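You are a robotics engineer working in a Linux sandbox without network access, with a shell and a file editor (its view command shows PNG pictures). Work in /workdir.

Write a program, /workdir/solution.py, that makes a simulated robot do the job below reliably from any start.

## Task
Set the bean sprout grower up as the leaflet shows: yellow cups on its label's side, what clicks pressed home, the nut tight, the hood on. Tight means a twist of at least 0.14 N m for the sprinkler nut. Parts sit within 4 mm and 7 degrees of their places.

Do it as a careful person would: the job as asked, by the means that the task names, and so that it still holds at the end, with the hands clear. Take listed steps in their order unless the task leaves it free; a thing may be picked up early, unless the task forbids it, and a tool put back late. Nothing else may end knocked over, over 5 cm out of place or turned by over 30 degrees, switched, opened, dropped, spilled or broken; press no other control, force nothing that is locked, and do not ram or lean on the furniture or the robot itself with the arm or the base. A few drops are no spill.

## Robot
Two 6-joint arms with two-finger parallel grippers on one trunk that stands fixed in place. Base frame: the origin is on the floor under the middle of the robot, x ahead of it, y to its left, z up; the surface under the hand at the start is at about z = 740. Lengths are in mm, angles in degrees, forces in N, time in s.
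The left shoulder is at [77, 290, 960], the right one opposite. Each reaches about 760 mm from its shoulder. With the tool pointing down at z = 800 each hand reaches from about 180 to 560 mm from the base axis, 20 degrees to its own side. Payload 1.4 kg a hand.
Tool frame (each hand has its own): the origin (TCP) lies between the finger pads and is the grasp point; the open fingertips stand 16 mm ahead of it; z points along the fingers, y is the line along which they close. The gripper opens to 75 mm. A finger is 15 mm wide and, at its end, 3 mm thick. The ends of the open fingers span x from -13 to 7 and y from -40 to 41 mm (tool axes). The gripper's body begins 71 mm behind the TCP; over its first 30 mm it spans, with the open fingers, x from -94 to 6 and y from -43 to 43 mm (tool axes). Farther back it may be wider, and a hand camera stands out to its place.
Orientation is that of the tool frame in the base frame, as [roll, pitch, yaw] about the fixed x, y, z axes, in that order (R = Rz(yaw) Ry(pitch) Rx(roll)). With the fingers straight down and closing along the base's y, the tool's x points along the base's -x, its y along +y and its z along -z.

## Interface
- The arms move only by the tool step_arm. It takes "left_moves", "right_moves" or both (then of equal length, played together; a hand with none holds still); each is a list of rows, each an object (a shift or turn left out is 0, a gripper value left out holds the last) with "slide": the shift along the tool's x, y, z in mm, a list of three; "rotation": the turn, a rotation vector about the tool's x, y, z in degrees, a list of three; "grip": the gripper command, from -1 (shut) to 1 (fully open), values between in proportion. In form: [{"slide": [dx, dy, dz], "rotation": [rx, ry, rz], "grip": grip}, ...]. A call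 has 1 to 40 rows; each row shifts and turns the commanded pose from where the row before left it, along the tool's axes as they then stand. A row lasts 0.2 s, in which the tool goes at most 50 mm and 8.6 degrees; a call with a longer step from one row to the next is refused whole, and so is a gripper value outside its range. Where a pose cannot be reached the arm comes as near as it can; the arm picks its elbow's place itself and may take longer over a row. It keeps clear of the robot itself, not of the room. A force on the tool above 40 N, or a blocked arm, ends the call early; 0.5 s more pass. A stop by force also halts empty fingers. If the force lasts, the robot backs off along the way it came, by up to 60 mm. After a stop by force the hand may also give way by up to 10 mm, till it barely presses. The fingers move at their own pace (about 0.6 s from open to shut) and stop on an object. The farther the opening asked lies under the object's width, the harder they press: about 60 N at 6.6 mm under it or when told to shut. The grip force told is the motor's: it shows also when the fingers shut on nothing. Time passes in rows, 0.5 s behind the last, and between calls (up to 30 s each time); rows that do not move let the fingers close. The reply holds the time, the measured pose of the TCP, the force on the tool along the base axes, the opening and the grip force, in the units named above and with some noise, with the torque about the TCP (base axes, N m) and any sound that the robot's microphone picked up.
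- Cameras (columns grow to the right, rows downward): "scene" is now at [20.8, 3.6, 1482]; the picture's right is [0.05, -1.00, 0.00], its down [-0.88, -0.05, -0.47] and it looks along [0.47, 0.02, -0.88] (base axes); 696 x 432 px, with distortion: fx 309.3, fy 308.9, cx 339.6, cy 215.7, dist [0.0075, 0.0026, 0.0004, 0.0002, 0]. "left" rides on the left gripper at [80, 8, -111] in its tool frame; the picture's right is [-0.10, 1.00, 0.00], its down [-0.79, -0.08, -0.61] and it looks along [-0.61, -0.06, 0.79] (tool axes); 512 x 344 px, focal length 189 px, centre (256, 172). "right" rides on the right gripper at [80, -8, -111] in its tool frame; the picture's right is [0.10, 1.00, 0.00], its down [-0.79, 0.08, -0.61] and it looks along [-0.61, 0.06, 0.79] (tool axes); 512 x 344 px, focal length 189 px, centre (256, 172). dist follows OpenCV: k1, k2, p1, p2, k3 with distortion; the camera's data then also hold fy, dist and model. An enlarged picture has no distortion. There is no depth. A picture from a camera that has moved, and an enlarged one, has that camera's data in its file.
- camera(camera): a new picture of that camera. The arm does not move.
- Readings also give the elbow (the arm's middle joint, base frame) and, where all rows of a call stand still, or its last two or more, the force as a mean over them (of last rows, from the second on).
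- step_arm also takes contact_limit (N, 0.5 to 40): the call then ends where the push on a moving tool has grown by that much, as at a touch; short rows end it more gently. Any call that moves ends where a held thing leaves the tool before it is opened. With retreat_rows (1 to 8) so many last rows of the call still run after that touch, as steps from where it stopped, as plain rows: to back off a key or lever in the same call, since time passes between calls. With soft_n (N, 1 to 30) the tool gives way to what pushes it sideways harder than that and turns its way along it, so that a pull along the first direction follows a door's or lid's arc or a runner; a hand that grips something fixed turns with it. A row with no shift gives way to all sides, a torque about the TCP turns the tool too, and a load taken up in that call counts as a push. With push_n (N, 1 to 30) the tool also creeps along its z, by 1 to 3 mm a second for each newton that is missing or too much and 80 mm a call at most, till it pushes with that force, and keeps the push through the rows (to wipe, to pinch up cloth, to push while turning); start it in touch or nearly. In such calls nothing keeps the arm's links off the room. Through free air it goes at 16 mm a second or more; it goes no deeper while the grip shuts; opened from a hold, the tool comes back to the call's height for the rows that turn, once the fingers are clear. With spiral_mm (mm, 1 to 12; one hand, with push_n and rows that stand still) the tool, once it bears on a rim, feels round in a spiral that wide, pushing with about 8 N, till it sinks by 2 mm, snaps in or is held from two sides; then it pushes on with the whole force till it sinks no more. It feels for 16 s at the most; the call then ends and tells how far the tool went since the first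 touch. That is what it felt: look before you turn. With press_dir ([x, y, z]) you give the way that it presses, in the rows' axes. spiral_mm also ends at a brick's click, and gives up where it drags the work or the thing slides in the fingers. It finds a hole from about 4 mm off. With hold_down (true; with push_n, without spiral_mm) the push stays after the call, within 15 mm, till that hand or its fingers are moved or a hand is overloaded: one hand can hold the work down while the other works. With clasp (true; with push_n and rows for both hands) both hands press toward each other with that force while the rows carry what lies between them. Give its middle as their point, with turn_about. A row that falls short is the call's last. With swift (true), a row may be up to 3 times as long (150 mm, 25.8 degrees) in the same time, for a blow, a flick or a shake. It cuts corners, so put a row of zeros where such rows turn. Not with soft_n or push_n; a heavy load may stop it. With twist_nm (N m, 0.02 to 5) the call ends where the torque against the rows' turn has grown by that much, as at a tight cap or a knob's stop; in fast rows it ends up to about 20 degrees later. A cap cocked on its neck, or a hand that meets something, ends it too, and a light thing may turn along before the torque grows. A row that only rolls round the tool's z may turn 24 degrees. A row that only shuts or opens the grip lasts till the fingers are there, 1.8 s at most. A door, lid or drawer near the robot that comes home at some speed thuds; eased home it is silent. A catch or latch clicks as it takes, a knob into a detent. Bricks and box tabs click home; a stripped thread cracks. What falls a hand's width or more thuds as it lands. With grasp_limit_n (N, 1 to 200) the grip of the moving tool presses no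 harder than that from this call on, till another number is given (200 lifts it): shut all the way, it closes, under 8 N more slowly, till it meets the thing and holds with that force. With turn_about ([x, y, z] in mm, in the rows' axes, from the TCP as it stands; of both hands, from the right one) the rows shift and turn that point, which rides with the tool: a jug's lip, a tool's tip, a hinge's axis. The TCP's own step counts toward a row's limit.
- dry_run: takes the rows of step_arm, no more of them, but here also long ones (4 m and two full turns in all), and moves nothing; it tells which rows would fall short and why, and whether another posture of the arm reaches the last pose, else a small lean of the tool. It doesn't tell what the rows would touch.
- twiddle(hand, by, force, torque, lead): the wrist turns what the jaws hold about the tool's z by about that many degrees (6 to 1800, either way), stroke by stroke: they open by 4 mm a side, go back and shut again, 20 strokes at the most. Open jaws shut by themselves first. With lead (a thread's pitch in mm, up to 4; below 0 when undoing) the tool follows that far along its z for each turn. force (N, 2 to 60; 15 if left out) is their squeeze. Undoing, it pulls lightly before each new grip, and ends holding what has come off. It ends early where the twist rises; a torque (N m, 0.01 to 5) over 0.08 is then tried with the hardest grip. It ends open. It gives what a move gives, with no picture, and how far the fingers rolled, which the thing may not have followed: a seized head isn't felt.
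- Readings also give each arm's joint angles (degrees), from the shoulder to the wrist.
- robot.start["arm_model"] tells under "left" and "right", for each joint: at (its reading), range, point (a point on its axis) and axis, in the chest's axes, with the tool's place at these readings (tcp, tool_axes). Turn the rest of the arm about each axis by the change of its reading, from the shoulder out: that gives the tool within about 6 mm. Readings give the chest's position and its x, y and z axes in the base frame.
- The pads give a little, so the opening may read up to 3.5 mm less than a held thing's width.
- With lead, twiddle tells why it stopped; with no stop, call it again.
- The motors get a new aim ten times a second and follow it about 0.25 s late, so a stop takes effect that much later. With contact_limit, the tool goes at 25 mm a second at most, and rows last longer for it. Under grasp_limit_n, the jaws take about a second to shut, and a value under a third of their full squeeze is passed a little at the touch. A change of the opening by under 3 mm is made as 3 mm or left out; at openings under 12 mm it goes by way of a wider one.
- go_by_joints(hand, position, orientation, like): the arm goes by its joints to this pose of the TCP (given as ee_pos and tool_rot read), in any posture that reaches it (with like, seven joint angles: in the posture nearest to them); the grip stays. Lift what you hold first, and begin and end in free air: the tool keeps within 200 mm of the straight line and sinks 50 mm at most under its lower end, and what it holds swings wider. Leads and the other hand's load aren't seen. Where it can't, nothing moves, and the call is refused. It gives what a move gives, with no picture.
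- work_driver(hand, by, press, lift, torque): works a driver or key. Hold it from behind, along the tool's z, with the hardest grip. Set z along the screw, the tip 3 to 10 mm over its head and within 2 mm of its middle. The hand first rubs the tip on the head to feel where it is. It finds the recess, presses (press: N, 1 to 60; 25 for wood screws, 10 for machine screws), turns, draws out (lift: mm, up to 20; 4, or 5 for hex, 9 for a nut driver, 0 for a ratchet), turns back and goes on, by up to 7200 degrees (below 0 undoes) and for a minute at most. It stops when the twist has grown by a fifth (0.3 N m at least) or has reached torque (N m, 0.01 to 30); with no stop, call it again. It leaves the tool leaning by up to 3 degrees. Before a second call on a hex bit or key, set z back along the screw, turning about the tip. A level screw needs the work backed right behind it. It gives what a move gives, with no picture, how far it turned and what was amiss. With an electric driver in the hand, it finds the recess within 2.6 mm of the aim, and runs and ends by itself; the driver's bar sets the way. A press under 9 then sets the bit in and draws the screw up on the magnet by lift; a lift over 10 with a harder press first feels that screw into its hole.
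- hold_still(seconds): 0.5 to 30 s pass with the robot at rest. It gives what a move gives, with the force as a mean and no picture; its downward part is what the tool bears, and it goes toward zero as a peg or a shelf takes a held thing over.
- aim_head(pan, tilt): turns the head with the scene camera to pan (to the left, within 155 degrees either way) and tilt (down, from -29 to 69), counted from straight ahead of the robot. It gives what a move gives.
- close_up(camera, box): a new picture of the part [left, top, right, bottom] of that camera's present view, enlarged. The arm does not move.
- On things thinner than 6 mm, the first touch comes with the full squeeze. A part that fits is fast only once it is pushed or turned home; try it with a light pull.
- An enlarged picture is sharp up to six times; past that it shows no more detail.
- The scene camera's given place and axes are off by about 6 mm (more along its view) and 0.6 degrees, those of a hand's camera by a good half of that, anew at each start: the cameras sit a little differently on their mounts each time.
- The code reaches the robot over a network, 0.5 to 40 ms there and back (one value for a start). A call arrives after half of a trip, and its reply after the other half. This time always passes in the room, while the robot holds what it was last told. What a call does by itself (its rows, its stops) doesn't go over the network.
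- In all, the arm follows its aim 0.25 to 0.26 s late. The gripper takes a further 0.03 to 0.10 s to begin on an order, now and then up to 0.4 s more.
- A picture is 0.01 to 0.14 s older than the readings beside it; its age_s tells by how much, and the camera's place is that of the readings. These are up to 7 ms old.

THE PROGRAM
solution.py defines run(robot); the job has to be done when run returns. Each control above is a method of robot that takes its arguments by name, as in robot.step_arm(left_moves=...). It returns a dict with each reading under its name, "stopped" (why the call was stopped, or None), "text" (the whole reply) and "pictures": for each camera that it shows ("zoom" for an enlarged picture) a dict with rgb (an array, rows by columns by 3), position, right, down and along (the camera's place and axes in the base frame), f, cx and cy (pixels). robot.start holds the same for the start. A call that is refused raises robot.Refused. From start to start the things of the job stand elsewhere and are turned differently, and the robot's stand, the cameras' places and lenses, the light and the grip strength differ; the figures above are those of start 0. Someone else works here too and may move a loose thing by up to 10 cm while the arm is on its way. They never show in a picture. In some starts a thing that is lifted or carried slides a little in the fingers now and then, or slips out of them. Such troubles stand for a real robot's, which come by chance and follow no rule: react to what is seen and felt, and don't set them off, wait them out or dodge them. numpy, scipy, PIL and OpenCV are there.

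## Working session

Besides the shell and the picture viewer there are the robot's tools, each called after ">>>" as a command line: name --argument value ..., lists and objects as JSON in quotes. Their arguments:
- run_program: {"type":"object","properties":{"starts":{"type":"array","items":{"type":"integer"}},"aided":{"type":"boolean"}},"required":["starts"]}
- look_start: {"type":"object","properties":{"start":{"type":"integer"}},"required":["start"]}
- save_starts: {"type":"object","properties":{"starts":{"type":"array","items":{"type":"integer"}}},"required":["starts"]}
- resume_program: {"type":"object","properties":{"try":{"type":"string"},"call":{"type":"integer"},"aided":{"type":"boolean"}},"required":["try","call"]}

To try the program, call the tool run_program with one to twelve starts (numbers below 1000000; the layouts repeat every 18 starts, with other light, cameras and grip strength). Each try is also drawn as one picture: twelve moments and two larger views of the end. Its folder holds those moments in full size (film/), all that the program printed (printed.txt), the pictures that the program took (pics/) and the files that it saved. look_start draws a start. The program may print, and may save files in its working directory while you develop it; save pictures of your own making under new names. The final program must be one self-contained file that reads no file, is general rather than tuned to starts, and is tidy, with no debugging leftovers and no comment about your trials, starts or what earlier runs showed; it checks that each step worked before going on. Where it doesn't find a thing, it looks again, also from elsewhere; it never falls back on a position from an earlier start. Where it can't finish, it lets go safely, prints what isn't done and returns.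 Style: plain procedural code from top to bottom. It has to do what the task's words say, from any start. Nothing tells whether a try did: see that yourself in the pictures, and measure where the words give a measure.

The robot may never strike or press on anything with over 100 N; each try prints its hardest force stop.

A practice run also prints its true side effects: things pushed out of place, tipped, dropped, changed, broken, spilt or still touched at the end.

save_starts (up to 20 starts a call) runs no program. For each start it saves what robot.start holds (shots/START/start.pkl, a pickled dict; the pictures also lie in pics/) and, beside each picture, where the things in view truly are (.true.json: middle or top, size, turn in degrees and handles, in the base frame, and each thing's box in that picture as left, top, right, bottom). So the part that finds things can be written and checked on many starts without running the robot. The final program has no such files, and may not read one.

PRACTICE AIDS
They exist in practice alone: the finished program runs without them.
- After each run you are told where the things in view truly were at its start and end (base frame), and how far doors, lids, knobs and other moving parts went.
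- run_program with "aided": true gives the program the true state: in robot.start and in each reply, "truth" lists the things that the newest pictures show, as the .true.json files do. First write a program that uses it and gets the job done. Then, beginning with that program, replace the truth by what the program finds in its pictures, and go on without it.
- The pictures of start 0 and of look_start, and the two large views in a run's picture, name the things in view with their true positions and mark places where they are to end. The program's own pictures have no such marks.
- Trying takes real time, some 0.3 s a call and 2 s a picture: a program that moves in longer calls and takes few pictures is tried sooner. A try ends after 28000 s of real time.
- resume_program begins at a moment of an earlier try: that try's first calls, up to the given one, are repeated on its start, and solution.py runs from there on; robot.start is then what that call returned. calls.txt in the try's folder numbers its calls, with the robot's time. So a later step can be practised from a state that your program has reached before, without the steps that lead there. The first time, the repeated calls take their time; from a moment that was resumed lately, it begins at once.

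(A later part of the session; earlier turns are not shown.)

```bash
cd /workdir && wc -l src/*.py && cat src/1_kin.py src/4_arm.py
```

```text
   127 src/1_kin.py
   249 src/2_vis.py
   127 src/3_parts.py
   304 src/4_arm.py
   145 src/5_look.py
   392 src/6_survey.py
   771 src/7_job.py
  2115 total
"""Set the bean sprout grower up as its leaflet shows.

The scene camera finds the parts by their colours and edges. A hand's camera then guides each part to its seat,
in the leaflet's order. A step counts as done only once it is seen, heard or felt to be; after any trouble the
hands are cleared, the parts are found afresh and the step is tried again.
"""
import re

import cv2
import numpy as np
from scipy.optimize import linear_sum_assignment
from scipy.spatial.transform import Rotation

# ---------------------------------------------------------------- poses (mm, degrees)

def turn(axis, deg):
    """Rotation matrices about x, y or z (axis 0, 1, 2), for one angle or an array of them."""
    a = np.radians(np.asarray(deg, float))
    R = np.zeros(a.shape + (3, 3))
    i, j = (axis + 1) % 3, (axis + 2) % 3
    R[..., axis, axis] = 1
    R[..., i, i] = R[..., j, j] = np.cos(a)
    R[..., j, i] = np.sin(a)
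    R[..., i, j] = -np.sin(a)
    return R


def frame(p=(0, 0, 0), R=np.eye(3)):
    p, R = np.asarray(p, float), np.asarray(R, float)
    T = np.zeros(np.broadcast_shapes(p.shape[:-1], R.shape[:-2]) + (4, 4))
    T[..., :3, :3], T[..., :3, 3], T[..., 3, 3] = R, p, 1
    return T


def inv(T):
    return np.linalg.inv(T)


def apply(T, points):
    return np.asarray(points, float) @ T[:3, :3].T + T[:3, 3]


def unit(v):
    v = np.asarray(v, float)
    return v / np.maximum(np.linalg.norm(v, axis=-1, keepdims=True), 1e-12)


def rotvec(R):
    return Rotation.from_matrix(R).as_rotvec(degrees=True)


def rotmat(w):
    return Rotation.from_rotvec(np.array(w, float), degrees=True).as_matrix()


def shifted(T, d):
    return frame(T[..., :3, 3] + d, T[..., :3, :3])


def between(A, B, shares):
    """Poses on the straight way from A to B."""
    s = np.asarray(shares, float)[:, None]
    w = rotvec(A[:3, :3].T @ B[:3, :3])
    return frame(A[:3, 3] + s * (B[:3, 3] - A[:3, 3]), A[:3, :3] @ rotmat(s * w))


def tool_pose(p, yaw, lean):
    """Fingers down and closing level; lean > 0 tips them away from the hand's camera."""
    return frame(p, turn(2, yaw) @ turn(1, 180 - np.asarray(lean, float)))


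# ---------------------------------------------------------------- the arms' kinematics

SIDE = {'left': 1, 'right': -1}
UPPER_ARM, FOREARM, WRIST_DROP = 264.0, np.array([245.0, 0, 60.0]), 74.0
WRIST_TO_TCP = np.array([43.8, 0, 166.25])
JOINT_LOW = np.array([-140, -88, 2, -88, -88, -118.0])
JOINT_HIGH = np.array([140, 118, 175, 88, 88, 118.0])


def shoulder(hand):
    return np.array([60.2, 0.1 + 300 * SIDE[hand], 960.0])


def chain(hand, q):
    """The tool's pose, and a point on and the direction of each joint's axis."""
    q = np.asarray(q, float)
    R1 = turn(2, q[..., 0])
    R4 = R1 @ turn(1, q[..., 1] + q[..., 2] + q[..., 3] - 180)
    R5 = R4 @ turn(0, q[..., 4])
    R = R5 @ turn(2, q[..., 5]) @ turn(1, 180)
    p2 = shoulder(hand) + 20 * R1[..., 0]
    p3 = p2 + UPPER_ARM * (R1 @ turn(1, q[..., 1]))[..., 2]
    p4 = p3 + R1 @ turn(1, q[..., 1] + q[..., 2] - 90) @ FOREARM
    p5 = p4 - WRIST_DROP * R4[..., 2]
    points = np.stack([shoulder(hand) + 0 * p2, p2, p3, p4, p5, p5], -2)
    axes = np.stack([R1[..., 2], R1[..., 1], R1[..., 1], R1[..., 1], R4[..., 0], R5[..., 2]], -2)
    return frame(p5 + R @ WRIST_TO_TCP, R), points, axes


def forward(hand, q):
    return chain(hand, q)[0]


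def jacobian(hand, q, point):
    """Motion of a point that rides with the tool (mm) and the tool's turn (rad), per radian of each joint."""
    _, points, axes = chain(hand, q)
    return np.vstack([np.cross(axes, point - points).T, axes.T])


def inverse(hand, T):
    """Joint angles for tool poses, and how much farther the arm could stretch (below 0: out of reach)."""
    R = T[..., :3, :3] @ turn(1, 180)
    w = T[..., :3, 3] - T[..., :3, :3] @ WRIST_TO_TCP - shoulder(hand)
    q1 = np.degrees(np.arctan2(w[..., 1], w[..., 0]))
    R = turn(2, -q1) @ R
    pitch = np.arctan2(R[..., 0, 2], R[..., 2, 2])
    q5 = np.degrees(np.arcsin(np.clip(-R[..., 1, 2], -1, 1)))
    q6 = np.degrees(np.arctan2(R[..., 1, 0], R[..., 1, 1]))
    out = np.hypot(w[..., 0], w[..., 1]) - 20 + WRIST_DROP * np.sin(pitch)
    up = w[..., 2] + WRIST_DROP * np.cos(pitch)
    fore, span = np.linalg.norm(FOREARM), np.hypot(out, up)
    bend = np.arccos(np.clip((span ** 2 - UPPER_ARM ** 2 - fore ** 2) / (2 * UPPER_ARM * fore), -1, 1))
    q2 = np.degrees(np.arctan2(out, up) - np.arctan2(fore * np.sin(bend), UPPER_ARM + fore * np.cos(bend)))
    q3 = np.degrees(bend + np.arctan2(FOREARM[2], FOREARM[0]))
    return np.stack([q1, q2, q3, np.degrees(pitch) + 180 - q2 - q3, q5, q6], -1), UPPER_ARM + fore - span


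# ---------------------------------------------------------------- moving the soft arms

ARMS, THINGS, SCENE, HEARD = {}, {}, {}, []
STIFFNESS = np.array([80, 80, 80, 10, 10, 10.0])     # N m per radian
MOST_SAG = np.array([0.3, 1.2, 1.2, 1.2, 0.6, 0.5])     # degrees
UP = np.array([0, 0, 1.0])
PADS = np.array([0, 0, 9.0])                            # the middle of the finger pads in the tool's frame


class Trouble(Exception):
    """A step did not go as it should."""


def told_pose(reply, hand):
    return frame(reply[hand + '_ee_pos'], Rotation.from_euler('xyz', reply[hand + '_tool_rot'], degrees=True).as_matrix())


def new_arm(robot, hand):
    """q: joints as read; aim: as ordered; sag and band: middle and half width of the lag that friction leaves;
    bias: what the readings of the joints and the arm's place are off by, and spread its covariance;
    astray: the robot may be aiming elsewhere than ordered."""
    T, view = told_pose(robot.start, hand), make_view(robot.start['pictures'][hand])
    q, mount = inverse(hand, T)[0], inv(T) @ view['pose']
    return dict(robot=robot, hand=hand, q=q, aim=q, width=robot.start[hand + '_width'], held=None, grip=None,
                ready=False, astray=True, shut=False, tried=[],
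                sag=np.array([0, -0.2, -0.1, 0, 0, 0]), band=np.array([0.2, 1.3, 0.62, 0.75, 0.55, 0.6]),
                bias=np.zeros(9), spread=np.diag(np.square([1.2, 1.2, 1.2, 2.2, 2.2, 3.5, 6, 6, 4])),
                told_mount=mount, mount=mount, mount_score=0.5, lens=view)


def tool(arm, q=None):
    """Where the tool truly is, at the present or other joint readings."""
    return shifted(forward(arm['hand'], (arm['q'] if q is None else q) + arm['bias'][:6]), arm['bias'][6:])


def joints(arm, T):
    """The joint readings that bring the tool to these poses or next to them, and the room that is left
    (degrees to a joint's limit; 2 mm of stretch count as one)."""
    q, stretch = inverse(arm['hand'], shifted(T, -arm['bias'][6:]))
    q = q - arm['bias'][:6]
    room = np.minimum(np.minimum(q - JOINT_LOW, JOINT_HIGH - q).min(-1), stretch / 2 - 4)
    return np.clip(q + np.maximum(24 - q[..., 2:3], 0) * [0, -0.5, 1, -0.5, 0, 0], JOINT_LOW, JOINT_HIGH), room


def rates(arm, point, q=None):
    """How a point that rides with the tool moves (mm) and the tool turns (degrees), per degree of each joint."""
    J = jacobian(arm['hand'], (arm['q'] if q is None else q) + arm['bias'][:6], point - arm['bias'][6:])
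    return np.vstack([np.radians(J[:3]), J[3:]])


def wind_up(arm, q, point, force):
    """How far the joints' aim has to lead them to put an upward force on a point that rides with the tool."""
    return np.degrees(np.degrees(rates(arm, point, q)[2]) * force / 1000 / STIFFNESS)


def lag(arm, q, push=0):
    """The middle of the joints' lag behind their aim, while the hand bears its load and pushes down."""
    weight = 0 if arm['held'] is None else PARTS[arm['held']['kind']]['weight']
    return arm['sag'] + wind_up(arm, q, apply(tool(arm, q), PADS), weight - push)


def listen(reply):
    HEARD.extend(re.findall('pop|snap|click', str(reply.get('heard'))))
    return reply


def order(arm, control, **arguments):
    """Call one of the robot's controls, and keep its readings."""
    try:
        reply = getattr(arm['robot'], control)(**arguments)
    except arm['robot'].Refused as refusal:
        arm['astray'] = True
        raise Trouble('%s was refused: %s' % (control, refusal))
    for each in ARMS.values():
        each['q'] = inverse(each['hand'], told_pose(reply, each['hand']))[0]
        each['width'] = reply[each['hand'] + '_width']
        each['astray'] |= control == 'go_by_joints' or bool(reply['stopped'])       # these reset both arms' aims
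    listen(reply)
    log_reply(arm, control, reply)  #D
    return reply


def relax(arm):
    """Set the arm's aim to where it is. Close to its own body the robot refuses that, and the arm stays astray."""
    arm['aim'] = arm['q'] + lag(arm, arm['q'])
    T = forward(arm['hand'], arm['aim'])
    try:
        order(arm, 'go_by_joints', hand=arm['hand'], position=T[:3, 3].tolist(),
              orientation=Rotation.from_matrix(T[:3, :3]).as_euler('xyz', degrees=True).tolist())
        arm['astray'] = False
    except Trouble as trouble:
        print('The %s arm stays astray: %s' % (arm['hand'], trouble))


def send(arm, aims, width=None, pressing=False, **how):
    """Order the joints through these aims, and the fingers to a width.

    When pressing, a stop is no trouble, and its reason is given."""
    rows, pose = [], forward(arm['hand'], arm['aim'])
    for aim in aims:
        step = inv(pose) @ forward(arm['hand'], aim)
        elbow_pace = np.clip((min(aim[2], arm['aim'][2]) - 15) / 6.5, 1.5, 12)      # a stretched arm swings when hurried
        count = 1 + int(max(np.linalg.norm(step[:3, 3]) / 44, np.linalg.norm(rotvec(step[:3, :3])) / 7.6,
                            abs(aim[2] - arm['aim'][2]) / elbow_pace))
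        for T in forward(arm['hand'], np.linspace(arm['aim'], aim, count + 1)[1:]):
            step, pose = (inv(pose) @ T).round(9), T
            rows.append(dict(slide=step[:3, 3].tolist(), rotation=rotvec(step[:3, :3]).tolist()))
        arm['aim'] = aim
    if width is not None:
        rows[0]['grip'], arm['shut'] = float(np.clip(width / 37.5 - 1, -1, 1)), width == 0
    # the robot's guard cuts short, without a word, an order that comes too near its body
    arm['astray'] |= gaps(forward(arm['hand'], aims), hand_balls(arm['hand'], arm['width']), named('robot')).min() < 4
    for k in range(0, len(rows), 40):
        reply = order(arm, 'step_arm', **{arm['hand'] + '_moves': rows[k:k + 40]}, **how)
        if reply['stopped']:
            relax(arm)
            if pressing:
                return reply['stopped']
            raise Trouble('the %s arm was stopped: %s' % (arm['hand'], reply['stopped']))
    if not pressing and (np.abs(arm['q'] - arm['aim']) > [5, 5, 5, 9, 9, 9]).any():
        relax(arm)
        raise Trouble('the %s arm fell short' % arm['hand'])
    return ''


def clicked():
    """Whether the last sound was that of a part going home."""
    return HEARD[-1:] in (['snap'], ['click'])


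def popped():
    """Whether the last sound was that of a part coming out."""
    return HEARD[-1:] == ['pop']


def listen_anew():
    if clicked():
        HEARD.clear()


def learn_lag(arm, way):
    """Learn from where the joints have come to rest, after turning this way, how far they trail their aim."""
    miss = np.clip(arm['aim'] - arm['q'] - lag(arm, arm['q']) - way * arm['band'], -1.5, 1.5)
    miss *= np.abs(way) * (not arm['astray'])
    log_lag(arm, way)  #D
    arm['sag'] = np.clip(arm['sag'] + miss * np.where(np.abs(miss) > 0.35, 0.7, 0.35), -MOST_SAG, MOST_SAG)
    arm['band'] = np.maximum(arm['band'] + 0.1 * np.clip(miss, -0.3, 0.3) * way, 0.1)


def glide(arm, path, rest=2, free=True, push=0, **how):
    """Take the joints along a path, each ordered ahead by its lag. free: nothing is touched at the end."""
    q, ahead, aims, gone = arm['q'], arm['aim'] - arm['q'], [], np.zeros(6)
    for goal in path:
        way = np.sign(goal - q) * (np.abs(goal - q) > 0.02)
        ahead = np.where(way != 0, lag(arm, goal, push) + way * arm['band'], ahead)
        gone = np.where(way * gone < 0, 0, gone) + goal - q
        aims.append(goal + ahead)
        q = goal
    stop = send(arm, aims + aims[-1:] * rest, **how)
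    if free:
        learn_lag(arm, np.sign(gone) * (np.abs(gone) > 0.6))
    return stop


def straight(arm, T, stride=12, **how):
    """Move the tool along a straight line, stride mm a row."""
    here = tool(arm)
    step = inv(here) @ T
    count = 1 + int(max(np.linalg.norm(step[:3, 3]) / stride, np.linalg.norm(rotvec(step[:3, :3])) / 5))
    path, room = joints(arm, between(here, T, np.arange(1, count + 1) / count))
    if room.min() < -10:
        raise Trouble('out of the %s arm\'s reach' % arm['hand'])
    glide(arm, path, **how)


def settle(arm, T, tolerance=1.5):
    """Move the tool to a pose, and again where the pads come to rest too far off it."""
    for _ in range(4):
        straight(arm, T, 6)
        miss = apply(inv(T) @ tool(arm), PADS) - PADS
        note('miss', miss)  #D
        if np.abs(miss).max() < tolerance:
            return


def nudge(arm, step):
    """Turn some joints by a little while the others rest; a very small turn gets a run-up, to slide and not stick."""
    way, before, middle = np.sign(step), arm['q'], arm['q'] + lag(arm, arm['q'])
    small = way * (np.abs(step) < 0.45)
    run_up = [middle - small * (arm['band'] + 0.5)] * 2 if small.any() else []
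    send(arm, run_up + [middle + step + way * arm['band']] * 4)
    learn_lag(arm, np.where(way != 0, way, np.sign(arm['q'] - before) * (np.abs(arm['q'] - before) > 0.3)))


def press(arm, force):
    """Push straight down through the pads; a force of 0 takes the push off and leaves the load to what it stands on."""
    wind = wind_up(arm, arm['q'], apply(tool(arm), PADS), -force)
    aim = arm['q'] + arm['sag'] + wind + np.clip(4 * wind, -arm['band'], arm['band'])
    send(arm, list(np.linspace(arm['aim'], aim, 4)[1:]) + [aim], pressing=True)


def feel_in(arm):
    """Feel round in a spiral until the held part sinks, and push it on."""
    down = -tool(arm)[2, :3]
    order(arm, 'step_arm', **{arm['hand'] + '_moves': [{}] * 5}, push_n=12, spiral_mm=4, press_dir=down.tolist())
    relax(arm)


def set_fingers(arm, width, squeeze=200):
    send(arm, [arm['aim']], width, grasp_limit_n=squeeze)


# ---------------------------------------------------------------- finding a way

def in_the_way(arm, *leave_out):
    return [t for t in THINGS.values() if t['kind'] != 'robot' and not any(t is other for other in (arm['held'], *leave_out))]


def clearance(arm, poses, balls, things):
    """For each pose the gaps to the things and, last, to the robot's body as its guard reckons it from the readings."""
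    as_read = forward(arm['hand'], joints(arm, poses)[0])
    return np.c_[gaps(poses, balls, things), gaps(as_read, balls, named('robot')) - 6]


def load_balls(arm):
    balls = hand_balls(arm['hand'], arm['width'])
    if arm['held'] is None:
        return balls
    load = part_balls(arm['held']['kind'])
    return np.vstack([balls, np.c_[apply(inv(arm['grip']), load[:, :3]), load[:, 3]]])


def backed_off(arm, T):
    """Joint angles for the pose itself, for poses above it, nearer the shoulder or back along the fingers,
    and with the shoulder raised."""
    inward = np.r_[unit(shoulder(arm['hand'])[:2] - T[:2, 3]), 0]
    shifts = [up * UP + back * inward for up in (0, 35, 70, 110, 150, 200) for back in (0, 50, 120, -50)]
    q, room = joints(arm, shifted(T, np.array(shifts + [-back * T[:3, 2] for back in (50, 100)])))
    return np.vstack([q[:1], q[1:][room[1:] > 2], q[0] - np.outer([6, 11, 17], np.eye(6)[1])])


def spaced(arm, corners, stride):
    """Joint angles along the corners, the tool at most stride mm and a few degrees from one to the next."""
    poses, path = tool(arm, np.array(corners)), []
    for a, b, A, B in zip(corners, corners[1:], poses, poses[1:]):
        count = max(np.linalg.norm(B[:3, 3] - A[:3, 3]) / stride, np.linalg.norm(rotvec(A[:3, :3].T @ B[:3, :3])) / 7,
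                    np.abs(b - a).max() / 9)
        path += list(np.linspace(a, b, int(np.ceil(count)) + 1)[1:])
    return np.array([corners[0]] + path)


def travel(arm, T, width=None, margin=22):
    """Take the tool to a pose by the shortest of some ways that keep clear of everything."""
    goal, room = joints(arm, T)
    if room < -10:
        raise Trouble('out of the %s arm\'s reach' % arm['hand'])
    if arm['astray']:
        relax(arm)
    balls, things = load_balls(arm), in_the_way(arm)
    if width is not None:
        balls = np.vstack([balls, hand_balls(arm['hand'], width)])
    ends = np.array([tool(arm), T])
    end_gaps = clearance(arm, ends, balls, things)

    def shortfall(a, b):
        poses = tool(arm, spaced(arm, [a, b], 16))
        away = np.linalg.norm(poses[:, None, :3, 3] - ends[:, :3, 3], axis=2)
        wanted = np.minimum((end_gaps + 0.3 * away[..., None] - 2).min(1), margin)
        return max(0, (wanted - clearance(arm, poses, balls, things)).max())

    outs, ins = backed_off(arm, ends[0]), backed_off(arm, T)
    out_points, in_points = tool(arm, outs)[:, :3, 3], tool(arm, ins)[:, :3, 3]
    length = (np.linalg.norm(out_points - ends[0, :3, 3], axis=1)[:, None] + np.linalg.norm(in_points - T[:3, 3], axis=1)
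              + np.linalg.norm(out_points[:, None] - in_points, axis=2))
    lack = np.maximum.outer([shortfall(arm['q'], q) for q in outs], [shortfall(q, goal) for q in ins])
    best, best_cost = None, np.inf
    for k in np.argsort(length + 60 * lack, axis=None):
        i, j = np.unravel_index(k, length.shape)
        if length[i, j] + 60 * lack[i, j] >= best_cost:
            break
        lack[i, j] = max(lack[i, j], shortfall(outs[i], ins[j]))
        if length[i, j] + 60 * lack[i, j] < best_cost:
            best, best_cost = (i, j), length[i, j] + 60 * lack[i, j]
    note('travel', arm['hand'], T[:3, 3], 'len %.0f lack %.1f' % (length[best], lack[best]))  #D
    if lack[best] > margin - 6:
        raise Trouble('no free way for the %s arm' % arm['hand'])
    path = spaced(arm, [arm['q'], outs[best[0]], ins[best[1]], goal], 40 if arm['held'] is None else 28)
    arm['sag'] = arm['sag'] / 2
    glide(arm, [*path[1:-1], *(goal + share * (path[-2:][0] - goal) for share in (0.4, 0.12, 0))], width=width, free=False)
    if arm['astray']:
        relax(arm)


def park(arm):
    T = tool_pose([230, 480 * SIDE[arm['hand']], 1020], 0, 0)
    if np.linalg.norm(tool(arm)[:3, 3] - T[:3, 3]) > 40:
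        travel(arm, T)


def park_others(arm):
    for other in ARMS.values():
        if other is not arm:
            park(other)
```

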